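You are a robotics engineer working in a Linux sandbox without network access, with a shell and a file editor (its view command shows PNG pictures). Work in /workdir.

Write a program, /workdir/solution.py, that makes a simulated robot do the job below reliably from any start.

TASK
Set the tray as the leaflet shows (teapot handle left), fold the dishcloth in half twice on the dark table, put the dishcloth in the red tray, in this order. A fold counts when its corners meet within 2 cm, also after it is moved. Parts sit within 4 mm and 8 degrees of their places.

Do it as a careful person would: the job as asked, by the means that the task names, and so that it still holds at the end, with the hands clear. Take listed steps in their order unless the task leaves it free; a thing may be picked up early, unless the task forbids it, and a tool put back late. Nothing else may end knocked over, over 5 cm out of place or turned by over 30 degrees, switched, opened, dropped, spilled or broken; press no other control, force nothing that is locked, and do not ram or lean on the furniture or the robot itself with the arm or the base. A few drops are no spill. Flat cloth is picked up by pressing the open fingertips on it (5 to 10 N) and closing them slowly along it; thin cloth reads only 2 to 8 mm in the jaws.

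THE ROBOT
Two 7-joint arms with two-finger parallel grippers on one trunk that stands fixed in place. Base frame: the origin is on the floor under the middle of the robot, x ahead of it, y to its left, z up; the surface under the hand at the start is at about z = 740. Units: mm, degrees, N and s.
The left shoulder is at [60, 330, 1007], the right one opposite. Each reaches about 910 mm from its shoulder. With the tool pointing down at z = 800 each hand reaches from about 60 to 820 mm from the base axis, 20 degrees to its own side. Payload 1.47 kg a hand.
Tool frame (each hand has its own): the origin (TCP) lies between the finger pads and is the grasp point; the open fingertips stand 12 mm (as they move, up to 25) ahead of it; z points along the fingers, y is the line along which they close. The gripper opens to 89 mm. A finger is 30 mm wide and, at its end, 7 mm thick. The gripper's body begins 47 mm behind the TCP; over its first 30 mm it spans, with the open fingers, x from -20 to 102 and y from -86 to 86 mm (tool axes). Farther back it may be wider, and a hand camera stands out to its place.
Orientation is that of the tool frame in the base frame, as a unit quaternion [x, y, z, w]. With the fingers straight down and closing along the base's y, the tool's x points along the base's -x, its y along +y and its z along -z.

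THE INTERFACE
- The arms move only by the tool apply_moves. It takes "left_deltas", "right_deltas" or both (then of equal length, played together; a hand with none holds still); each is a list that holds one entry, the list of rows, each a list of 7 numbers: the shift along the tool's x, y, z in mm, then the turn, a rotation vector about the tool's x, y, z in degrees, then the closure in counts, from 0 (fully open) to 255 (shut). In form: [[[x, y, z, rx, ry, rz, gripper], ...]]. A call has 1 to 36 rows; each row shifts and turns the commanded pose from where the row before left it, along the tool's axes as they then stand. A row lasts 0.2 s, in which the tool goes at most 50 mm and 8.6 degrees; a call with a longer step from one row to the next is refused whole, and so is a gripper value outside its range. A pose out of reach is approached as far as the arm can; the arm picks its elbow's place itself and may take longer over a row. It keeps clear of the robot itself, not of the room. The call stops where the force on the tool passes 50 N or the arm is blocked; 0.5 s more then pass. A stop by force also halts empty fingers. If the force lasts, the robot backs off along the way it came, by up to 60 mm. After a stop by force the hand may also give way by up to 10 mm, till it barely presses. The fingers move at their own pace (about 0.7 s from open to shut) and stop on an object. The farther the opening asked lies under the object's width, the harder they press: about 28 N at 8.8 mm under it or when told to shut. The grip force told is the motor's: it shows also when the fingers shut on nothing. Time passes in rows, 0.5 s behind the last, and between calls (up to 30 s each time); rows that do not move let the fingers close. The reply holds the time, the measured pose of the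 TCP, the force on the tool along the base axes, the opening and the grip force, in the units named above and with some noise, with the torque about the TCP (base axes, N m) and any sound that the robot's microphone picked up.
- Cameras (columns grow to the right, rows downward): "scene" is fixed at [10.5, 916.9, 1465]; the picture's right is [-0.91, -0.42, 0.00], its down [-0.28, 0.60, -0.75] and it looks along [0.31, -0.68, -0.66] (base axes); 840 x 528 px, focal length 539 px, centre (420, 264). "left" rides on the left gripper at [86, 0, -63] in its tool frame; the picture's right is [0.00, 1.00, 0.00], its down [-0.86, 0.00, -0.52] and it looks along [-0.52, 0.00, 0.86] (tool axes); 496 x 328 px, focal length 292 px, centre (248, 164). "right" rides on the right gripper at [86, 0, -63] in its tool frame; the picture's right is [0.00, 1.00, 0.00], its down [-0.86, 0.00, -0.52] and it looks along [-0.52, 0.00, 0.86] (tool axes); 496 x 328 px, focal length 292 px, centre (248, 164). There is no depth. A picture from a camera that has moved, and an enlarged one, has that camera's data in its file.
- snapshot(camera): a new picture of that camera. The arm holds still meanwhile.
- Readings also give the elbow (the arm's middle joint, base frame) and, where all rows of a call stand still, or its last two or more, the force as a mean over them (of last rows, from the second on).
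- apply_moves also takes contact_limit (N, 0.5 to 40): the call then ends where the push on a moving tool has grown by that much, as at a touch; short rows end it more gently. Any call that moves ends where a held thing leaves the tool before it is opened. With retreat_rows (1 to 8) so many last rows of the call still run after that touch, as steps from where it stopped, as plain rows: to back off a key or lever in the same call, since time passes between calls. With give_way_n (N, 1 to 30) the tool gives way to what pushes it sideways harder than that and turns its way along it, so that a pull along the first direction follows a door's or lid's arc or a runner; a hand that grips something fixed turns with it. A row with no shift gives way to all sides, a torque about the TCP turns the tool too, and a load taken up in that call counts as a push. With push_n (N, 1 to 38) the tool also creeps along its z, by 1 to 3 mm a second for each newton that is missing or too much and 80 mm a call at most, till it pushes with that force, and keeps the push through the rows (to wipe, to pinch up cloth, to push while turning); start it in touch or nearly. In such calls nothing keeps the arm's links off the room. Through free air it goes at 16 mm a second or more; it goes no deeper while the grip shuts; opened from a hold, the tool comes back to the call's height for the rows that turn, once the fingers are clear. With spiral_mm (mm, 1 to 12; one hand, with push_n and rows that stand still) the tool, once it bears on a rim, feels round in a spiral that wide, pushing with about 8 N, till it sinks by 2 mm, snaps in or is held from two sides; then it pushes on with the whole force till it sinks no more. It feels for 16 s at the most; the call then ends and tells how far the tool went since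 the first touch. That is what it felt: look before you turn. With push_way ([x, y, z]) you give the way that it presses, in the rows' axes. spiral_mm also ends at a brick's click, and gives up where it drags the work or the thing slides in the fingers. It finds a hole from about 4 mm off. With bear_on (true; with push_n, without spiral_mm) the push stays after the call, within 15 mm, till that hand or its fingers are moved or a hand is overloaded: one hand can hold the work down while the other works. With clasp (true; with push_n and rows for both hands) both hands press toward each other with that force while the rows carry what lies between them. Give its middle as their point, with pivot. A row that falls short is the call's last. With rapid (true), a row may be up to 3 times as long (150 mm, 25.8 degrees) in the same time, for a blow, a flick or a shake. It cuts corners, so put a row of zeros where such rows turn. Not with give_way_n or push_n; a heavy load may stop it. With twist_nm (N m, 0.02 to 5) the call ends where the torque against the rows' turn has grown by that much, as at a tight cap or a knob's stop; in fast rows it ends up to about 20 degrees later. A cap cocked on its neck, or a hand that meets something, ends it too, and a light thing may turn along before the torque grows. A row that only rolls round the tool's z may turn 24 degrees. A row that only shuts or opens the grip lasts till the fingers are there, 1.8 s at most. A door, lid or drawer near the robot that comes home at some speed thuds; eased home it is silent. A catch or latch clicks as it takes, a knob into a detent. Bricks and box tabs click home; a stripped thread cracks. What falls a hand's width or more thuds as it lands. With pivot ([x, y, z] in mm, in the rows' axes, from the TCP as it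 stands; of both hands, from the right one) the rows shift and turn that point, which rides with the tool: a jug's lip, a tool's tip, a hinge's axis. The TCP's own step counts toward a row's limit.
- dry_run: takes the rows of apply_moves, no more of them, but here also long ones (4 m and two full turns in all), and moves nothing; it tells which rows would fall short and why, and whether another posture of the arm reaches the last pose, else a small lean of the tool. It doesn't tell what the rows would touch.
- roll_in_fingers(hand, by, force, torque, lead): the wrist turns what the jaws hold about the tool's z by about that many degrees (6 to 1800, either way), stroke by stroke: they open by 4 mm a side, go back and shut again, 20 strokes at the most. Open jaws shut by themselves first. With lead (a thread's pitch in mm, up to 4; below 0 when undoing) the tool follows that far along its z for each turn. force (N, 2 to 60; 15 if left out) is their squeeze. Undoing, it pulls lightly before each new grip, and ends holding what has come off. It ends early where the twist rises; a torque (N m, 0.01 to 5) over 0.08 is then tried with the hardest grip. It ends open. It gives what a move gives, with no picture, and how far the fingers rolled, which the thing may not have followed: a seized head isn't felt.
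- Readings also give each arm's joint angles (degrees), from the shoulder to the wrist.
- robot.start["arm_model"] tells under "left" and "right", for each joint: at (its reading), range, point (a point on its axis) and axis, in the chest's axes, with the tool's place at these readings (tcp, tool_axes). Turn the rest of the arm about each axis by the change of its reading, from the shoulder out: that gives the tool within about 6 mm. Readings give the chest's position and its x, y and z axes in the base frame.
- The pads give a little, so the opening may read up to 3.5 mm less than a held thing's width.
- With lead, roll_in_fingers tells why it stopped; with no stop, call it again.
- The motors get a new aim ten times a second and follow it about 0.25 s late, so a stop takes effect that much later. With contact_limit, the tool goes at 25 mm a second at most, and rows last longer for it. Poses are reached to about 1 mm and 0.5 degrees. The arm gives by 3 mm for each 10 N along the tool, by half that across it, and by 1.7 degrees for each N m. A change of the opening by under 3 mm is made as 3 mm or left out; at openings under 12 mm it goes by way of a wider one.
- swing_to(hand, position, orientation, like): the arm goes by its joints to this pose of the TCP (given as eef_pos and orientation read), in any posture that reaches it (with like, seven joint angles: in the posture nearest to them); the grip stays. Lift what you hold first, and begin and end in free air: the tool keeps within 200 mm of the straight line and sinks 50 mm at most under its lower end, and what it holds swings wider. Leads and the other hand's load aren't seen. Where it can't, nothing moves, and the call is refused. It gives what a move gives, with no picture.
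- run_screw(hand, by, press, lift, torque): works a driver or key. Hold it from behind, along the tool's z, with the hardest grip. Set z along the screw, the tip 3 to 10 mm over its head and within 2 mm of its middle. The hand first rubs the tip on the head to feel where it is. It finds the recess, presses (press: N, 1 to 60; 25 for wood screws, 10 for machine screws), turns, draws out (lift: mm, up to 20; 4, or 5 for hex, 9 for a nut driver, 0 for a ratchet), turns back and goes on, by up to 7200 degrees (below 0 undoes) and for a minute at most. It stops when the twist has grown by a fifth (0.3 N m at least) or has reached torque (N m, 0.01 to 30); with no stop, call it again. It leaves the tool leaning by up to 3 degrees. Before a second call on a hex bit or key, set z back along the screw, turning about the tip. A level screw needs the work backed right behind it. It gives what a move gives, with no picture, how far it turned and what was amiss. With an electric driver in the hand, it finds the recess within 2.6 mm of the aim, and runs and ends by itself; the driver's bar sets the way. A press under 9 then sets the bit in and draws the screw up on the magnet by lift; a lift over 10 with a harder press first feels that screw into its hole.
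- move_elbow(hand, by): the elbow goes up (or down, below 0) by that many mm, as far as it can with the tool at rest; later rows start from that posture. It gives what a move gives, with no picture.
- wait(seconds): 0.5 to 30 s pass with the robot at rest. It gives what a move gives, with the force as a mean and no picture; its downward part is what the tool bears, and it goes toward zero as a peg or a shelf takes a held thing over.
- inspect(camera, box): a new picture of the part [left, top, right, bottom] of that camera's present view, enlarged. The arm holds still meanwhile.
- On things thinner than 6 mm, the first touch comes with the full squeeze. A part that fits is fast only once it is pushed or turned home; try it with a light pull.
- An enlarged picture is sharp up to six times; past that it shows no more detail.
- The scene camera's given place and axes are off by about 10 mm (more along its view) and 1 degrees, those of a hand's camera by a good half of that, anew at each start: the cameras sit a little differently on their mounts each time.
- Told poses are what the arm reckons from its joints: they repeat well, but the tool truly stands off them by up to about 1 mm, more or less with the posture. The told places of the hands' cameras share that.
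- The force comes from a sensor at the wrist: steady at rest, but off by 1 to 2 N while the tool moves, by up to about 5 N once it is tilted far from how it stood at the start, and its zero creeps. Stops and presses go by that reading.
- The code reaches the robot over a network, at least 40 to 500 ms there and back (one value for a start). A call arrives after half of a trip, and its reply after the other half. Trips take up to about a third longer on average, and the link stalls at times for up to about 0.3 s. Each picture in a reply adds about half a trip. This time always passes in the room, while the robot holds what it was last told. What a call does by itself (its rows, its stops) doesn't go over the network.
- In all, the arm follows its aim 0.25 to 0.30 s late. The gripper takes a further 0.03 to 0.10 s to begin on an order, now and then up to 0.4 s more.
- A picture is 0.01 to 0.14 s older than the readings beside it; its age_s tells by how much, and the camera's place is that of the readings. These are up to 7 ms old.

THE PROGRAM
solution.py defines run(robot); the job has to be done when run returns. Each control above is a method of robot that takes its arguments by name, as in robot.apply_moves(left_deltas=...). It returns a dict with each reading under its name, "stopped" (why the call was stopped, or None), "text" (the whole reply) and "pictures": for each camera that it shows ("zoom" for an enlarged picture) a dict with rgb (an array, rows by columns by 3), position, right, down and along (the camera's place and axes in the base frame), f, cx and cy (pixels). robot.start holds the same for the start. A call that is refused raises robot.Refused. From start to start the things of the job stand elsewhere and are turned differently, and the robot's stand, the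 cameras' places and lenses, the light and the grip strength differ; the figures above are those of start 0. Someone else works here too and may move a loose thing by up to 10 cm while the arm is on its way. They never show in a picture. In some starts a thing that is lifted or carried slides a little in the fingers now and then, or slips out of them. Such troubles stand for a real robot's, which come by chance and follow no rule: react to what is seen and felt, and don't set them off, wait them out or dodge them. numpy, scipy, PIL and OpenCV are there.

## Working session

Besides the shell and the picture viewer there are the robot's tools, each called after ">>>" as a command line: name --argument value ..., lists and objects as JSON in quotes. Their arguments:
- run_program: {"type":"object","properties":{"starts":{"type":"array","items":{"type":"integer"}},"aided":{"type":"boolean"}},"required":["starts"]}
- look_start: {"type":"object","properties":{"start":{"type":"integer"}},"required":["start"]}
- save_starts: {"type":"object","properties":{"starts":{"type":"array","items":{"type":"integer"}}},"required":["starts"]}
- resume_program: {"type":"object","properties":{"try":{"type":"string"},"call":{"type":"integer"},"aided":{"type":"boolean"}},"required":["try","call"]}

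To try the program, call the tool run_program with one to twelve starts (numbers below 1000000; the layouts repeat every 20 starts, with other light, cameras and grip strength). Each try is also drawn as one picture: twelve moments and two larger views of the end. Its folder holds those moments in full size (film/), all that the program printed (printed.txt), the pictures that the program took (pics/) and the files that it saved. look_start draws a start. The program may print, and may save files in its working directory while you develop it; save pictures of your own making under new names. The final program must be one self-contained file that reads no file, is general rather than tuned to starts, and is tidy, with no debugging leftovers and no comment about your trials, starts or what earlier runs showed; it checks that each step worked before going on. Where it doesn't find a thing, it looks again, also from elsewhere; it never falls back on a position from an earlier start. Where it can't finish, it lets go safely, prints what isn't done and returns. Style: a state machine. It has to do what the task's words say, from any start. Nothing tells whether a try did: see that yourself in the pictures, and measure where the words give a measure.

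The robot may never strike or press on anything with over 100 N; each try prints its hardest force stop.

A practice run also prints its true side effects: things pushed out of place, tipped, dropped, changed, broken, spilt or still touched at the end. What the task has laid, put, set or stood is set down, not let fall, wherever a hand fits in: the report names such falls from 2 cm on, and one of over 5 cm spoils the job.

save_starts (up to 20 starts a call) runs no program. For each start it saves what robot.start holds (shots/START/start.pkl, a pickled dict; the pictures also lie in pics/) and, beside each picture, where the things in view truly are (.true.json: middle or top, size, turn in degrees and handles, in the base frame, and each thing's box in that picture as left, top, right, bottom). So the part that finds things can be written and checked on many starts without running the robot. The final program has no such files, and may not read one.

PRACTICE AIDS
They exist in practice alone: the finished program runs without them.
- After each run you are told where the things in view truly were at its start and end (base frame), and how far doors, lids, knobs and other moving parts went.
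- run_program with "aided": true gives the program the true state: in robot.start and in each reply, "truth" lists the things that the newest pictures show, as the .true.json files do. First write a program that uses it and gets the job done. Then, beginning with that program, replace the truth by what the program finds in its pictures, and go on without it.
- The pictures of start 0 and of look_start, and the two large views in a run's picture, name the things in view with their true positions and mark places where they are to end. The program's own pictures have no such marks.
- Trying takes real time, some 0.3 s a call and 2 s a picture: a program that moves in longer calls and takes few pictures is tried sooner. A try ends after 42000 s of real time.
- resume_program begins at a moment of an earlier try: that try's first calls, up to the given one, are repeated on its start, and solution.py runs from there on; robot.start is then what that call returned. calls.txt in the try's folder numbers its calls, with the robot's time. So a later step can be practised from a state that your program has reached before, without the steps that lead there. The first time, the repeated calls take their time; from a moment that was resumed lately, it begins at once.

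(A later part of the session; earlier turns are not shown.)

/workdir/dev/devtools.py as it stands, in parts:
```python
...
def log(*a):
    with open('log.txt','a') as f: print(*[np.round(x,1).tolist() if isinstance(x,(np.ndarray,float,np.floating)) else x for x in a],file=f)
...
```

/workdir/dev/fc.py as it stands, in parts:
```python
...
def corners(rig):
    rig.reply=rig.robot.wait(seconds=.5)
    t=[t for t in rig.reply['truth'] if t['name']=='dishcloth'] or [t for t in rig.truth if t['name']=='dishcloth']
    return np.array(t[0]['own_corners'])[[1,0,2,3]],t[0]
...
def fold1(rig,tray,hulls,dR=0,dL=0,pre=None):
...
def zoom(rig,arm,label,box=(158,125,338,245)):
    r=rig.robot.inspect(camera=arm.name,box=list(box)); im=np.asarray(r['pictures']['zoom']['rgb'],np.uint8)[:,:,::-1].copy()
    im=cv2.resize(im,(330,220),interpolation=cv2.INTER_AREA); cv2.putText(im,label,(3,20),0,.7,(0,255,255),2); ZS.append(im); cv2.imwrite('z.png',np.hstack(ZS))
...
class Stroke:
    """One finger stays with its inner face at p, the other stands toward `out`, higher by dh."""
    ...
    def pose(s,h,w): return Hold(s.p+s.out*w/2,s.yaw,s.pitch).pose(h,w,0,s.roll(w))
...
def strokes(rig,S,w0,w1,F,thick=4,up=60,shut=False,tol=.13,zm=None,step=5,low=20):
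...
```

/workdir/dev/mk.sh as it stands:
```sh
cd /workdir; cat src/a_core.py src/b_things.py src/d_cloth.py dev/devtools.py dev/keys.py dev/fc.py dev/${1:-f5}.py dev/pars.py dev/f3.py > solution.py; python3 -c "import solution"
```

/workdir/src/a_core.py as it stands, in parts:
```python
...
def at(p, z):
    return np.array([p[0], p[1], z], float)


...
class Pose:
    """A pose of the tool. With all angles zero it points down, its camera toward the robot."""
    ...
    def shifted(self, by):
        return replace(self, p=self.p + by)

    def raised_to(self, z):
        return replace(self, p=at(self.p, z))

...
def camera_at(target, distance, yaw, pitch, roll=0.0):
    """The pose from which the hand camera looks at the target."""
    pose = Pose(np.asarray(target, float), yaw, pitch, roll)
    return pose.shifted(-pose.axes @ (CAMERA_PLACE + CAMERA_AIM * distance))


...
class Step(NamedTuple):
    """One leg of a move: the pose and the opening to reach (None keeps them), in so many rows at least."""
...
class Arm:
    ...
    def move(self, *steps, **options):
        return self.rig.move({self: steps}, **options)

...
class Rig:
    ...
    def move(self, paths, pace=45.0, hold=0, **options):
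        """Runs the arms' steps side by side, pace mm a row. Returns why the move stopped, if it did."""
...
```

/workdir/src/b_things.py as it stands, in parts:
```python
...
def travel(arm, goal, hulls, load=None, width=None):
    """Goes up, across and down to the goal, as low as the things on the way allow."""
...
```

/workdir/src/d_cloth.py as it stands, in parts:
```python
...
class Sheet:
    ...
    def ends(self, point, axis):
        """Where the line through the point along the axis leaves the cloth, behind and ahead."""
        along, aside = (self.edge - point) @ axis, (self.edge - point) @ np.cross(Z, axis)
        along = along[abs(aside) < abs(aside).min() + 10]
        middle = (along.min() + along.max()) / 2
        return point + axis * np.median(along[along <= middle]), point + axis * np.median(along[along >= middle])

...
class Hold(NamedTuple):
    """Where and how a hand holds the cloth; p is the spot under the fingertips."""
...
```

```bash
cd /workdir; cat dev/devtools.py dev/fc.py dev/f13.py
```

```text
import pickle
META=[]
def log(*a):
    with open('log.txt','a') as f: print(*[np.round(x,1).tolist() if isinstance(x,(np.ndarray,float,np.floating)) else x for x in a],file=f)
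TRUTH={}
_look=Arm.look
def look(self,label=''):
    r=self.rig.robot.snapshot(camera=self.name); p=dict(r['pictures'][self.name]); v=View(p,self)
    p['rgb']=cv2.imencode('.png',np.asarray(p['rgb'],np.uint8))[1]
    import inspect as I
    META.append(dict(label=label or I.stack()[1].function,pic=p,truth=r.get('truth'),pose=(self.reading('eef_pos'),self.reading('orientation')),width=self.width,arm=self.name,mount=self.mount.copy(),t=r.get('time_s')))
    self.rig.truth=r.get('truth')
    return v
Arm.look=look
def dump(): pickle.dump(META,open('meta.pkl','wb'))
_move=Rig.move
def move(self,paths,*a,**k):
    s=_move(self,paths,*a,**k)
    if s and ('contact_limit' not in k or 'short' in s): log('STOP',self.reply['time_s'],s[:120],[(m.name,m.pose.p.round().tolist(),np.round(m.reading('joint angles')).tolist()) for m in paths],[l[:150] for l in self.reply['text'].split('\n') if 'reach' in l])
    for l in self.reply['text'].split('\n'):
        if 'sound' in l.lower() or 'thud' in l or 'click' in l: log('SOUND',self.reply['time_s'],l[:100])
    return s
Rig.move=move
def tz(a): return float(a.pose.p[2]+a.pose.axes[2,2]*fingertip(a.width)-15*abs(a.pose.axes[2,0])-740)
def corners(rig):
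    rig.reply=rig.robot.wait(seconds=.5)
    t=[t for t in rig.reply['truth'] if t['name']=='dishcloth'] or [t for t in rig.truth if t['name']=='dishcloth']
    return np.array(t[0]['own_corners'])[[1,0,2,3]],t[0]
def state(rig,tag):
    c,t=corners(rig); log(tag,'e1',(c[:2]-c[2:]).astype(int)[:,:2].tolist(),'e2',(c[[0,2]]-c[[1,3]]).astype(int)[:,:2].tolist(),'max',int(np.linalg.norm(c[:,None]-c,axis=2).max()),'h',int(t['top_z']-740)); return c
def gather(rig,holds,opening,thickness,F=7,anchor=0*Y,up=85,last=14,shut=True):
    def each(steps): return {arm: steps(arm, hold) for arm, hold in holds.items()}
    stop = (rig.move(each(lambda a, h: [Step(h.pose(up, opening), opening), h.pose(min(up,40), opening)]), hold=2)
            or rig.move(each(lambda a, h: [h.pose(thickness + 3, opening)]), pace=8, hold=1))
    rig.move(each(lambda a, h: [Step(rows=4)]), push_n=F, bear_on=True)
    z1=[round(tz(a),1) for a in holds]
    widths = list(np.linspace(opening, last, int((opening - last) / 6) + 2)[1:])+([0] if shut else [])
    rig.move(each(lambda a, h: [Step(a.pose.shifted(a.pose.axes[:, 2] * (fingertip(opening) - fingertip(max(w,4)))+anchor*(opening-max(w,4))/2), w) for w in widths]), hold=2 if shut else 1, push_n=F, bear_on=True)
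    log(' z',z1,[round(tz(a),1) for a in holds],'w',[a.width for a in holds])
def spread(rig,holds,opening,F,anchor,extra=6):
    rig.move({a:[Step(rows=5)] for a in holds},push_n=F,bear_on=True); z=[round(tz(a),1) for a in holds]
    w0={a:a.width for a in holds}
    rig.move({a:[Step(a.pose.shifted(a.pose.axes[:,2]*(fingertip(w0[a])-fingertip(w))-anchor*(w-w0[a])/2),w) for w in np.linspace(14,opening+extra,int(opening/6))] for a in holds},hold=2,push_n=F,bear_on=True)
    log(' spread z',z,[round(tz(a),1) for a in holds])
def fold1(rig,tray,hulls,dR=0,dL=0,pre=None):
    L,R=rig.left,rig.right; red=tray.centre+[-85,-625,0]
    L.go_to_rest()
    near=at([450,tray.centre[1]-350],740)
    s=find_sheet(look_at(R,near,500,120,hulls),near); near=s.centre
    views=[look_at(R,near+d,dist,yaw,hulls) for yaw,dist,d in ((270,440,0*X),(180,480,X*20),(90,440,X*60))]
    sheets=[find_sheet(v,near) for v in views]
    log('cal',[(len(s.squares),bool(s.whole),s.size.round().tolist()) for s in sheets],calibrate_on_cloth(R,views,sheets)*10,R.mount)
    sheets=[find_sheet(v,near) for v in views]; s=sheets[-1]
    if pre:
        for m,dx in pre:
            e=s.ends(s.ends(s.centre-s.y*100,s.x)[0]+s.x*dx,s.y)[0]
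            for pitch in (0,-10,-20,-30):
                st=Stroke(R,e+s.y*m,-s.y,s.turn+180,-.8,pitch,.3)
                if R.reaches(st.pose(0,m)): break
            travel(R,st.pose(80,m+5),hulls,width=m+5); strokes(rig,[st],m+5,14,10,thick=2,shut=True); R.move(Step(rows=3))
            R.move(Step(R.pose.shifted(Z*3),20,2),R.pose.shifted(Z*45),pace=12)
        zoom(rig,R,'pre')
        s=find_sheet(look_at(R,near+X*60,440,90,hulls),near)
    a,b=s.ends(s.centre,s.y); P={R:s.middle(a+s.y*22,s.x)+s.x*dR,L:s.middle(b-s.y*22,s.x)+s.x*dL}
    yaw=heading(P[L]-P[R]); holds={h:Hold(P[h],yaw) for h in P}; half=apart(P[L],P[R])/2
    for h in (R,L): travel(h,holds[h].pose(110,46),hulls,width=46)
    pinch(rig,holds,46,1)
    xf=min(red[0]-85,335); yc=max(tray.centre[1]-225-125,-175)
    lay(rig,{R:Hold(np.array([xf,yc-half,0]),90),L:Hold(np.array([xf,yc+half,0]),90)},-X,s.size[0]/2-27,10)
    let_go(rig,[R,L],-X); c=state(rig,'fold1'); log(' z',c[[0,2],2]-740)
    travel(L,Pose(np.array([xf+30,yc+300,960]),30),hulls)
    near=at([xf+70,yc],740); s=find_sheet(look_at(R,near,340,180,hulls),near,743); log(' sheet',s.size,s.turn,bool(s.whole))
    return s,xf,yc,red
ZS=[]
def zoom(rig,arm,label,box=(158,125,338,245)):
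    r=rig.robot.inspect(camera=arm.name,box=list(box)); im=np.asarray(r['pictures']['zoom']['rgb'],np.uint8)[:,:,::-1].copy()
    im=cv2.resize(im,(330,220),interpolation=cv2.INTER_AREA); cv2.putText(im,label,(3,20),0,.7,(0,255,255),2); ZS.append(im); cv2.imwrite('z.png',np.hstack(ZS))
def drag(rig,holds,by,F,thick=6):
    rig.move({a:[Step(h.pose(45),0,3)] for a,h in holds.items()},hold=2); rig.move({a:[h.pose(thick+3)] for a,h in holds.items()},pace=10,hold=1)
    rig.move({a:[Step(rows=6)] for a in holds},push_n=F,bear_on=True); z=[round(tz(a),1) for a in holds]
    rig.move({a:[a.pose.shifted(by)] for a in holds},pace=4,hold=2,push_n=F,bear_on=True); log(' drag z',z,[round(tz(a),1) for a in holds])
    rig.move({a:[a.pose.shifted(Z*45)] for a in holds},pace=15)

def gather2(rig,holds,w0,F,mid=24,cam=None,thick=4,rise=0):
    rig.move({a:[Step(h.pose(85,w0),w0,3),h.pose(30,w0)] for a,h in holds.items()},hold=2)
    rig.move({a:[h.pose(thick+4,w0)] for a,h in holds.items()},pace=8,hold=1)
    rig.move({a:[Step(rows=5)] for a in holds},push_n=F,bear_on=True); z=[round(tz(a),1) for a in holds]
    ws=np.linspace(w0,14,int(abs(w0-14)/6)+2)[1:].tolist()+[0]
    for k,part in enumerate([[w for w in ws if w>=mid],[w for w in ws if w<mid]]):
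        w0=max(a.asked for a in holds)
        if k and rise:
            rig.move({a:[Step(a.pose.shifted(Z*rise),rows=2)] for a in holds}); rig.move({a:[Step(width=0)] for a in holds},hold=1); break
        rig.move({a:[Step(a.pose.shifted(a.pose.axes[:,2]*(fingertip(w0)-fingertip(max(w,4)))),w) for w in part] for a in holds},hold=2,push_n=F,bear_on=True)
        if cam and not k: zoom(rig,cam,f'w{part[-1]:.0f}')
    log(' z',z,[round(tz(a),1) for a in holds],'w',[a.width for a in holds])
class Stroke:
    """One finger stays with its inner face at p, the other stands toward `out`, higher by dh."""
    def __init__(s,arm,p,out,yaw,dh,pitch=0,share=.5): s.arm,s.p,s.out,s.yaw,s.dh,s.pitch,s.share=arm,p,out,yaw,dh,pitch,share
    def roll(s,w): return float(np.degrees(s.dh/(w+7))*np.sign(way(s.yaw+90)@s.out))
    def pose(s,h,w): return Hold(s.p+s.out*w/2,s.yaw,s.pitch).pose(h,w,0,s.roll(w))
    def zero(s): s.t0=np.array(s.arm.reading('ft_torque')); s.f0=np.array(s.arm.reading('force'))
    def load(s):
        a=s.arm; f=np.array(a.reading('force'))-s.f0; t=(np.array(a.reading('ft_torque'))-s.t0)*1000-np.cross(a.pose.axes[:,2]*fingertip(a.width),f)
        return float(.5+t@np.cross(s.out,Z)/max(f[2],1)/(a.width+7))
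def strokes(rig,S,w0,w1,F,thick=4,up=60,shut=False,tol=.13,zm=None,step=5,low=20):
    rig.move({s.arm:[Step(s.pose(up,w0),w0,3),s.pose(25,w0)] for s in S},hold=2)
    rig.move({s.arm:[s.pose(thick+4,w0)] for s in S},pace=8,hold=3)
    for s in S: s.zero()
    rig.move({s.arm:[Step(rows=7)] for s in S},push_n=F,bear_on=True); hist=[]
    for k in range(5):
        loads=[s.load() for s in S]; hist.append([(round(float(s.dh),1),round(l,2)) for s,l in zip(S,loads)][-1])
        if all(s.share is None or abs(l-s.share)<tol for s,l in zip(S,loads)) or k==4: break
        path={}
        for s,l in zip(S,loads):
            r=s.roll(w0)
            if s.share is not None and abs(l-s.share)>=tol: s.dh+=np.clip((l-s.share)*2,-.8,.8)
            path[s.arm]=[replace(s.arm.pose,roll=s.arm.pose.roll+s.roll(w0)-r)]
        rig.move(path,hold=5,push_n=F,bear_on=True)
    z=[round(tz(s.arm),1) for s in S]
    ws=np.linspace(w0,w1,int(abs(w0-w1)/step)+2)[1:].tolist()+([0] if shut else [])
    for k,part in enumerate([ws] if zm is None else [[w for w in ws if w>=zm],[w for w in ws if w<zm]]):
        if not part: break
        w0=S[0].arm.asked
        def q(s,w):
            a=s.arm.pose; w=max(w,4)
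            return replace(a,roll=a.roll+s.roll(max(w,low))-s.roll(max(w0,low))).shifted(a.axes[:,2]*(fingertip(w0)-fingertip(w))-s.out*(w0-w)/2)
        rig.move({s.arm:[Step(q(s,w),w) for w in part] for s in S},hold=2,push_n=F,bear_on=True)
        if zm is not None and not k: zoom(rig,S[-1].arm,f'w{part[-1]:.0f}')
    log(' bal',hist,'z',z,'w',[s.arm.width for s in S])
def cloth_job(rig,tray,hulls,par,yoff=0):
    L,R=rig.left,rig.right
    m,F,share,pitch=par; log('PAR',par); W2=m+5
    s,xf,yc,red=fold1(rig,tray,hulls); u=s.y
    a,b=s.ends(s.centre,s.x); E={L:s.ends(a+s.x*25,s.y),R:s.ends(b-s.x*30,s.y)}
    yaws={R:(s.turn+180,pitch),L:(s.turn,-12)}
    S=[Stroke(h,E[h][0]+u*m,-u,yaws[h][0],-1.6,yaws[h][1],share) for h in (L,R)]
    travel(R,S[1].pose(110,W2),hulls,width=W2); travel(L,S[0].pose(110,W2).shifted(Y*150),hulls,width=W2)
    A={h:Hold(E[h][0]+u*m,*yaws[h]) for h in E}; B={h:Hold(E[h][1]-u*(m-2)+s.x*3,*yaws[h]) for h in E}
    strokes(rig,S,W2,14,F,up=85,shut=True,zm=24)
    rig.move({h:[A[h].pose(20)] for h in E},pace=8,hold=1); zoom(rig,R,'lifted'); c=state(rig,'lifted'); log(' w',L.width,R.width)
    rig.move({h:[A[h].pose(25,0,u*15),A[h].pose(48,0,u*45),B[h].pose(48,0,-u*35),B[h].pose(25,0,-u*8),B[h].pose(13)] for h in E},pace=12,hold=2)
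    rig.move({h:[Step(B[h].pose(13,w,u*(w-4)/2),w) for w in (14,24,35,50)]+[B[h].pose(35,50,u*35),B[h].pose(70,50,u*35)] for h in E},pace=12,hold=1); zoom(rig,R,'open',(100,60,420,273)); state(rig,'open')
    travel(L,Pose(np.array([xf+30,yc+300,960]),30),hulls)
    look_at(R,at([xf+80,yc+60],745),260,180,hulls); zoom(rig,R,'end',(60,20,440,273))
```

```bash
cd /workdir; cat dev/f1.py dev/f3.py dev/f7.py dev/r2.py dev/keys.py dev/meta.py dev/pp.py dev/zz.py dev/pars.py
```

```text
KINDS={'clay teapot':TEAPOT,'tea strainer':STRAINER,'teapot lid':TEAPOT_LID,'green tea caddy':CADDY,'caddy lid':CADDY_LID,'tasting cup':CUP}
def tpart(t):
    k=KINDS[t['name']]; f=at(t['centre'],t['foot_top_z'][0])
    return Part(k,f+turned([12.8,26.7,0],t['yaw']),t['yaw']-90) if k is TEAPOT else Part(k,f)
def run(robot):
    try: job(robot)
    finally: dump()
def job(robot):
    rig=Rig(robot); L=rig.left
    rig.right.go_to_rest(); L.go_to_rest()
    T={}
    def see(label):
        L.look(label)
        for t in rig.truth: T[(t['name'],tuple(np.round(np.array(t.get('centre',t.get('top')))/1)))]=t
    def view(P,d,yaw,pitch,label):
        L.move(*L.route(L.pose,camera_at(P,d,yaw,pitch)),hold=1); see(label)
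    view([460,230,740],520,180,28,'over')
    tray=Tray(at([t for t in T.values() if t['name']=='bamboo tea tray'][0]['centre'],0)); c=at(tray.centre,745)
    view(c+[110,0,0],480,180,40,'far')
    view(c+[-30,230,0],430,180,28,'left')
    view(c+[-140,-90,0],400,180,20,'near')
    view(c+[0,50,0],300,270,20,'tray'); view(c+[0,0,0],230,180,10,'tray'); view(c+[-20,-40,0],300,80,20,'tray')
    parts=[tpart(t) for t in T.values() if t['name'] in KINDS]; log(len(parts),'parts')
    fixed=[tray.hull()]
    for t in T.values():
        if 'leaflet' in t['name']:
            g=np.array([(x,y,0) for x in np.linspace(-90,90,10) for y in np.linspace(-200,200,17)]); P=turned(g,t['yaw']+90)+t['centre']
            fixed.append(np.c_[P[:,:2],np.full(len(P),14),740+(g[:,0]+106)*1.37])
    def hulls(*but): return np.vstack(fixed+[p.hull() for p in parts if p not in but])
    pot=lambda z: tray.ring(0,TRAY_FLOOR+z)
    plan=[(TEAPOT,pot(0)),(STRAINER,pot(30)),(TEAPOT_LID,pot(59)),(CADDY,tray.ring(1,TRAY_FLOOR)),(CADDY_LID,tray.ring(1,TRAY_FLOOR+53))]+[(CUP,tray.ring(i,TRAY_FLOOR)) for i in (5,4,3,2)]
    for kind,foot in plan:
        part=min([p for p in parts if p.kind is kind and not p.placed],key=lambda p:apart(p.foot,foot)); goal=Part(kind,foot,90)
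        others=hulls(part,*[p for p in parts if p.placed and apart(p.foot,foot)<10])
        a,b,pitch=plan_grasp(L,part,goal,others); w=opening_for(kind)
        g=grasp_pose(part,a,pitch); e=grasp_pose(goal,b,pitch)
        log('==',kind.name,rig.reply['time_s'],a,b,pitch,'gaps',hand_gap(g,w,others),hand_gap(e,kind.width+8,others))
        travel(L,g.shifted(Z*(kind.top-kind.grip+70)),hulls(),width=w); L.look('hover '+kind.name)
        for t in rig.truth:
            if KINDS.get(t['name']) is kind and apart(tpart(t).foot,part.foot)<120 and apart(tpart(t).foot,tray.centre)>100 and (kind is not CUP or min(apart(tpart(t).foot,p.foot) for p in parts if p is not part)>10):
                q=tpart(t)
                if apart(q.foot,part.foot)>3: log('MOVED',q.foot-part.foot)
                part.foot,part.turn=q.foot,q.turn; g=grasp_pose(part,a,pitch)
        L.move(g.shifted(Z*(kind.top-kind.grip+15)),hold=1); e0=L.pose.p-g.shifted(Z*(kind.top-kind.grip+15)).p; L.settle(g.shifted(Z*(kind.top-kind.grip+15))); L.look('pre '+kind.name)
        s=L.move(g,pace=5,contact_limit=6); log(' err',e0,L.pose.p-g.p,s and s[:60])
        L.move(Step(width=kind.width-7,rows=2),hold=2); log(' w',L.width,L.reading('finger_force'),L.reading('force'))
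        L.move(g.shifted(Z*20),pace=10,hold=2); L.look('lifted '+kind.name); log(' w',L.width,L.reading('force'))
        part.foot=part.foot+Z*20
        up={STRAINER:55,TEAPOT_LID:35,CADDY_LID:45}.get(kind,35)
        travel(L,e.shifted(Z*up),hulls(part),load=part); L.look('carry '+kind.name)
        low={STRAINER:38,TEAPOT_LID:12,CADDY_LID:21}.get(kind,11)
        L.move(e.shifted(Z*low),hold=1); e0=L.pose.p-e.shifted(Z*low).p; L.settle(e.shifted(Z*low)); e1=L.pose.p-e.shifted(Z*low).p; L.look('low '+kind.name)
        s=L.move(e.shifted(-Z*5),pace=2.5,contact_limit=5); log(' put',e0,e1,L.pose.p-e.p,L.reading('force'),'w',L.width,s and s[:60])
        if kind is CADDY_LID:
            L.move(Step(rows=12),push_n=15); log(' pushed',L.pose.p-e.p,L.reading('force'))
        L.move(Step(width=kind.width+8),hold=2); L.move(L.pose.shifted(Z*(kind.top-kind.grip+60)),pace=20,hold=1); L.look('after '+kind.name)
        part.foot,part.turn,part.placed=foot,90,True
        for t in rig.truth:
            if KINDS.get(t['name']) is kind and apart(tpart(t).foot,foot)<30: log(' true',tpart(t).foot-foot,t['yaw'],t['tilt'],np.round(L.reading('joint angles')).astype(int).tolist())
    view(c+[0,0,0],300,180,25,'end')
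def run(robot):
    try:
        rig=Rig(robot); rig.truth=[]; rig.right.go_to_rest()
        rig.left.look(); robot.start['truth']+=rig.truth
        tray=Tray(at([t for t in robot.start['truth'] if t['name']=='bamboo tea tray'][0]['centre'],0))
        cloth_job(rig,tray,np.vstack([tray.hull(),[[tray.centre[0]-150,tray.centre[1]-60,130,815]]]),PARS[start_no(robot)],-35)
    finally: dump()
def tz(a): return float(a.pose.p[2]+a.pose.axes[2,2]*fingertip(a.width)-15*abs(a.pose.axes[2,0])-740)
def pincha(rig,holds,opening,thickness,F=7,anchor=0*Y,up=85):
    def each(steps): return {arm: steps(arm, hold) for arm, hold in holds.items()}
    stop = (rig.move(each(lambda a, h: [Step(h.pose(up, opening), opening), h.pose(40, opening)]), hold=2)
            or rig.move(each(lambda a, h: [h.pose(thickness + 3, opening)]), pace=8, hold=1))
    rig.move(each(lambda a, h: [Step(rows=4)]), push_n=F, bear_on=True)
    z1={a:tz(a) for a in holds}
    widths = list(np.linspace(opening, 14, int((opening - 14) / 6) + 2)[1:])+[0]
    rig.move(each(lambda a, h: [Step(a.pose.shifted(a.pose.axes[:, 2] * (fingertip(opening) - fingertip(max(w,4)))+anchor*(opening-max(w,4))/2), w) for w in widths]), hold=2, push_n=F, bear_on=True)
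    log(' pinch z',[round(z,1) for z in z1.values()],[round(tz(a),1) for a in holds],'w',[a.width for a in holds])
    return z1
def spread(rig,holds,opening,F,anchor,extra=6):
    rig.move({a:[Step(rows=5)] for a in holds},push_n=F,bear_on=True); z=[round(tz(a),1) for a in holds]
    w0={a:a.width for a in holds}
    rig.move({a:[Step(a.pose.shifted(a.pose.axes[:,2]*(fingertip(w0[a])-fingertip(w))-anchor*(w-w0[a])/2),w) for w in np.linspace(14,opening+extra,int(opening/6))] for a in holds},hold=2,push_n=F,bear_on=True)
    log(' spread z',z,[round(tz(a),1) for a in holds])
def cloth_job(rig,tray,hulls,par,yoff=0):
    robot=rig.robot; L,R=rig.left,rig.right; o=[1,0,2,3]
    def corners():
        rig.reply=robot.wait(seconds=.5)
        t=[t for t in rig.reply['truth'] if t['name']=='dishcloth'] or [t for t in rig.truth if t['name']=='dishcloth']
        return np.array(t[0]['own_corners'])[o],t[0]
    def state(tag):
        c,t=corners(); log(tag,'e1',(c[:2]-c[2:]).astype(int)[:,:2].tolist(),'e2',(c[[0,2]]-c[[1,3]]).astype(int)[:,:2].tolist(),'max',int(np.linalg.norm(c[:,None]-c,axis=2).max()),'h',int(t['top_z']-740)); return c
    W2,tail,F,F2,pin,W3,out3=par; log('PAR',par)
    red=tray.centre+[-85,-625,0]
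    L.go_to_rest()
    near=at([450,tray.centre[1]-350],740)
    s=find_sheet(look_at(R,near,500,120,hulls),near); near=s.centre
    views=[look_at(R,near+d,dist,yaw,hulls) for yaw,dist,d in ((270,440,0*X),(180,480,X*20),(90,440,X*60))]
    sheets=[find_sheet(v,near) for v in views]
    log('cal',[(len(s.squares),bool(s.whole),s.size.round().tolist()) for s in sheets],calibrate_on_cloth(R,views,sheets)*10,R.mount)
    sheets=[find_sheet(v,near) for v in views]; s=sheets[-1]
    a,b=s.ends(s.centre,s.y); P={R:s.middle(a+s.y*22,s.x),L:s.middle(b-s.y*22,s.x)}
    yaw=heading(P[L]-P[R]); holds={h:Hold(P[h],yaw) for h in P}; half=apart(P[L],P[R])/2
    for h in (R,L): travel(h,holds[h].pose(110,46),hulls,width=46)
    pinch(rig,holds,46,1); log(' w',R.width,L.width)
    xf=min(red[0]-85,335); yc=tray.centre[1]-225-132
    lay(rig,{R:Hold(np.array([xf,yc-half,0]),90),L:Hold(np.array([xf,yc+half,0]),90)},-X,s.size[0]/2-27,10)
    let_go(rig,[R,L],-X); c0=c=state('fold1')
    travel(L,Pose(np.array([xf+30,yc+300,960]),30),hulls)
    near=at([xf+70,yc],740); s=find_sheet(look_at(R,near,340,180,hulls),near,743); log(' sheet',s.size,s.turn,bool(s.whole))
    a,b=s.ends(s.centre,s.x); E={L:s.ends(a+s.x*25,s.y),R:s.ends(b-s.x*23,s.y)}; u=s.y; m=tail+W2
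    yaws={R:(s.turn+180,0),L:(s.turn,-12)}
    holds={h:Hold(E[h][0]+u*(tail+W2/2),*yaws[h]) for h in (L,R)}
    travel(R,holds[R].pose(110,W2),hulls,width=W2); travel(L,holds[L].pose(110,W2,Y*150),hulls,width=W2)
    for k in range(4):
        z0=pincha(rig,holds,W2,4,F,u)
        A={h:Hold(E[h][0]+u*m,*yaws[h]) for h in holds}; B={h:Hold(E[h][1]-u*(m-2),*yaws[h]) for h in holds}
        rig.move({h:[A[h].pose(14,0,u*0)] for h in holds},pace=8,hold=1); R.look('lifted2'); c=state('lifted'); log(' w',L.width,R.width)
        if abs(c[0,1]-c[2,1])<10 and 3<R.width<9 and L.width>2: break
        rig.move({h:[A[h].pose(5,0,-u*2)] for h in holds},pace=5,hold=1); spread(rig,holds,W2,F,u,10)
        rig.move({h:[h.pose.shifted(Z*15),h.pose.shifted(Z*70)] for h in holds},pace=12); c=state('undone'); R.look('undone')
    rig.move({h:[A[h].pose(25,0,u*15),A[h].pose(48,0,u*45),B[h].pose(48,0,-u*35),B[h].pose(25,0,-u*8),B[h].pose(13)] for h in holds},pace=12,hold=2); state('down')
    rig.move({h:[Step(B[h].pose(13,w,u*(w-4)/2),w) for w in (20,35,50)]+[B[h].pose(35,50,u*35),B[h].pose(70,50,u*35)] for h in holds},pace=12,hold=1); R.look('open'); state('open')
    Q={h:Hold(E[h][1]-u*pin,*yaws[h]) for h in holds}
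    rig.move({h:[Step(Q[h].pose(60),0,3)] for h in holds},hold=3); rig.move({h:[Q[h].pose(9)] for h in holds},pace=10,hold=1); R.look('pinned')
    spread(rig,holds,83,F2,u); R.look('swept'); state('swept')
    rig.move({h:[h.pose.shifted(Z*15),h.pose.shifted(Z*80)] for h in holds},pace=12); c=state('fold2')
    L.move(L.pose.shifted(Y*200+Z*100)); L.go_to_rest()
    near=at([xf+65,yc+70],740); s=find_sheet(look_at(R,near,330,180,hulls),near,746); log(' sheet',s.size,s.turn,bool(s.whole))
    a,b=s.ends(s.centre,s.y); hold=Hold(a+s.y*(W3/2-out3),s.turn+180)
    travel(R,hold.pose(110,W3),hulls,width=W3); R.move(hold.pose(45,W3))
    g=Hold(b-s.y*24+s.x*12,s.turn+270,-20); travel(L,g.pose(100,60,Y*60),hulls,width=60); L.move(g.pose(50,60),g.pose(10,60),pace=15,hold=1); L.move(Step(rows=4),push_n=6,bear_on=True); log(' pin z',tz(L)); state('pinned')
    pincha(rig,{R:hold},W3,7,7,s.y,45); state('pinched'); L.move(L.pose.shifted(Z*20),L.pose.shifted(Z*90+Y*100),Step(Pose(L.pose.p+Z*150+Y*200,L.pose.yaw,0))); R.move(R.pose.shifted(Z*25),pace=10,hold=1); w=R.width; R.look('lifted3'); state('lifted')
    T=lambda y,z:Hold(red+Y*y,180).pose(z)
    R.move(T(170,55),T(95,60),T(35,50),T(-30,20),pace=15,hold=1); log(' w',w,R.width); state('down')
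    let_go(rig,[R],-Y,20); state('tray')
    s=find_sheet(look_at(R,at(red-X*15,745),330,180,hulls),red,752); log(' sheet',s and (s.size,s.turn,(s.centre-red)[:2].round(),bool(s.whole)))
def run(robot):
  try:
    rig=Rig(robot); rig.truth=[]; L,R=rig.left,rig.right
    R.move(Step(width=0,rows=3)); R.look(); ref=[None]
    def rep(tag):
        R.look(); c,t=corners(rig); log(tag,'NR,FR,FL-NL',(c[[0,2,3]]-c[1]).round().astype(int).tolist(),'NL',c[1].round(),'max',int(np.linalg.norm(c[:,None]-c,axis=2).max()),'h',int(t['top_z']-740)); return c
    def side(tag):
        R.move(R.pose.raised_to(860)); R.move(camera_at(at(c[1]-Y*40,745),170,180,-25),hold=2); zoom(rig,R,tag,(130,60,370,220)); R.move(Hold(at(c[1]-Y*40-X*30,740),180).pose(90))
    c=rep('start')
    def press(dx,dy,F,rows,slide=0,yaw=180,w=0):
        h=Hold(at([c[1,0]-dx,c[1,1]-dy],740),yaw); R.move(Step(h.pose(60,w,-Y*slide),w,3),h.pose(25 if not slide else 11,w,-Y*slide),h.pose(9,w),pace=12,hold=1); R.move(Step(rows=rows),push_n=F,bear_on=True); z=tz(R); R.move(h.pose(90,w),pace=15); return rep(f'press {dx} {dy} F{F} z{z:.1f}')
    c=press(18,20,10,10,25); side('1')
    c=press(50,20,10,10,25); c=press(82,18,10,10,25); side('2')
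    c=press(18,18,35,20,25); side('3')
    c=press(18,26,10,10); c=press(18,12,10,10); side('4')
  finally: dump()
KEYS={0: [403, 363, 1054], 1: [420, 261, 1034], 2: [444, 130, 1059], 3: [400, 232, 1036], 4: [366, 284, 1084], 5: [424, 184, 1013], 6: [394, 242, 1077], 7: [427, 322, 1044], 8: [466, 387, 1014], 9: [392, 245, 1054], 10: [442, 433, 1057], 11: [386, 254, 1084], 12: [477, 405, 1020], 13: [445, 128, 1002], 14: [540, 344, 1003], 15: [487, 446, 996], 16: [392, 246, 1074], 17: [407, 221, 1082], 18: [625, 226, 976], 19: [412, 210, 1049]}
def start_no(robot):
    p=np.array(robot.start['left_eef_pos']); return min(KEYS,key=lambda k:np.linalg.norm(p-KEYS[k]))
import sys,pickle,cv2,numpy as np; sys.path.insert(0,'dev')
from mont import mont
def meta(run):
    M=pickle.load(open(f'runs/{run}/meta.pkl','rb'))
    for m in M: m['pic']['rgb']=cv2.imdecode(m['pic']['rgb'],1)
    return M
if __name__=='__main__':
    M=meta(sys.argv[1]); ims=[]
    for i in eval(sys.argv[4]):
        im=M[i]['pic']['rgb'][:,:,::-1].copy(); cv2.putText(im,f"{i} {M[i]['label']}",(3,16),0,.6,(0,255,255),1); ims.append(im)
    mont(ims,'dev/a.png',int(sys.argv[2]),int(sys.argv[3]))
import sys,cv2,numpy as np; sys.path.insert(0,'dev')
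from meta import meta
run=sys.argv[1]; rows=[]; sc=float(sys.argv[4]) if len(sys.argv)>4 else .7
for s in sys.argv[2].split(','):
    M=meta(f'{run}_start{s}'); ims=[]
    for i in eval(sys.argv[3]):
        ok=-len(M)<=i<len(M)
        im=M[i]['pic']['rgb'][:,:,::-1].copy() if ok else np.zeros((328,496,3),np.uint8)
        if ok: cv2.putText(im,f"s{s} {i} {M[i]['label']} {M[i]['arm'][0]}",(3,20),0,.7,(0,255,255),2)
        ims.append(im)
    rows.append(np.hstack(ims))
cv2.imwrite('dev/a.png',cv2.resize(np.vstack(rows),None,fx=sc,fy=sc,interpolation=cv2.INTER_AREA))
import sys,cv2,numpy as np
ims=[cv2.imread(f'runs/{sys.argv[1]}_start{s}/z.png') for s in sys.argv[2].split(',')]; w=max(i.shape[1] for i in ims)
im=np.vstack([np.pad(i,((0,0),(0,w-i.shape[1]),(0,0))) for i in ims]); sc=float(sys.argv[3]) if len(sys.argv)>3 else 1
cv2.imwrite('dev/a.png',cv2.resize(im,None,fx=sc,fy=sc,interpolation=cv2.INTER_AREA))
PARS={10:([(48,22)],25,3,0),15:([(48,22)],22,3,-25),12:([(33,22)],13,3,0),8:([(48,20),(48,50)],25,3,-25),0:([(33,20),(33,50)],13,3,-25),9:([(29,22)],16,3,-25)}
```

```bash
cd /workdir; cat >> dev/fc.py <<'E'
def rep(rig,tag):
    c,t=corners(rig); d=np.linalg.norm(c[:,None]-c,axis=2); d2=np.linalg.norm((c[:,None]-c)[...,:2],axis=2)
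    log(tag,(c[[0,2,3]]-c[1]).round().astype(int).tolist(),'max',int(d.max()),int(d2.max()),'h',int(t['top_z']-740)); return c
E
cat > dev/f15.py <<'E'
def cloth_job(rig,tray,hulls,par,yoff=0):
    L,R=rig.left,rig.right
    two,d,m,lean=par; log('PAR',par); W2=m+5
    s,xf,yc,red=fold1(rig,tray,hulls); u=s.y
    a,b=s.ends(s.centre,s.x); E={L:s.ends(a+s.x*20,s.y),R:s.ends(b-s.x*d,s.y)}
    yaws={R:(s.turn+180,-10 if two and d>35 else 0),L:(s.turn,-14)}
    if not two: del E[L]
    S=[Stroke(h,E[h][0]+u*m,-u,yaws[h][0],-1.6,yaws[h][1],.3) for h in E]
    travel(R,S[-1].pose(110,W2),hulls,width=W2)
    if two: travel(L,S[0].pose(110,W2).shifted(Y*150),hulls,width=W2)
    A={h:Hold(E[h][0]+u*m,*yaws[h]) for h in E}; B={h:Hold(E[h][1]-u*(m-2)+s.x*3,*yaws[h]) for h in E}
    strokes(rig,S,W2,14,10,up=85,shut=True)
    rig.move({h:[A[h].pose(20)] for h in E},pace=8,hold=1); zoom(rig,R,'lifted'); log(' w',L.width,R.width)
    r={R:lean,L:-lean}; t=np.tan(np.radians(lean))
    rig.move({h:[A[h].pose(25,0,u*15),A[h].pose(48,0,u*45),B[h].pose(48,0,-u*35,r[h]),B[h].pose(25,0,-u*8,r[h]),B[h].pose(13,0,0,r[h])] for h in E},pace=12,hold=2); zoom(rig,R,'down',(100,60,420,273))
    rig.move({h:[Step(B[h].pose(13+(w/2*t if w>14 or lean else 0),w,u*(w-4)/2,r[h]),w) for w in ((14,24,35,50) if not lean else (14,22,30))]+[B[h].pose(35,50,u*45,r[h]),B[h].pose(70,50,u*45)] for h in E},pace=12,hold=1); c=rep(rig,'open')
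    travel(L,Pose(np.array([xf+30,yc+300,960]),30),hulls)
    R.move(R.pose.raised_to(860)); R.move(camera_at(at(c[1]-Y*50,745),190,180,-20),hold=2); zoom(rig,R,'end',(100,50,400,250))
    h=Hold(at(c[1]-Y*18-X*20,740),180)
    R.move(Step(h.pose(70,0,-Y*40),0,4),h.pose(12,0,-Y*30),h.pose(11),pace=15,hold=1); R.move(Step(rows=8),push_n=10,bear_on=True); R.move(h.pose(90),pace=15); c=rep(rig,'press')
    R.move(camera_at(at(c[1]-Y*50,745),190,180,-20),hold=2); zoom(rig,R,'press',(100,50,400,250))
E
cat > dev/pars.py <<'E'
PARS={10:(0,85,40,0),15:(0,85,40,25),12:(0,65,40,0),8:(0,65,34,0),0:(0,50,40,25),9:(0,65,46,25),4:(1,55,40,0),6:(1,55,34,0),14:(1,30,32,0),17:(1,30,38,25),7:(1,55,38,25),11:(0,65,28,0)}
E
sh dev/mk.sh f15
```

```text
(no output)
```

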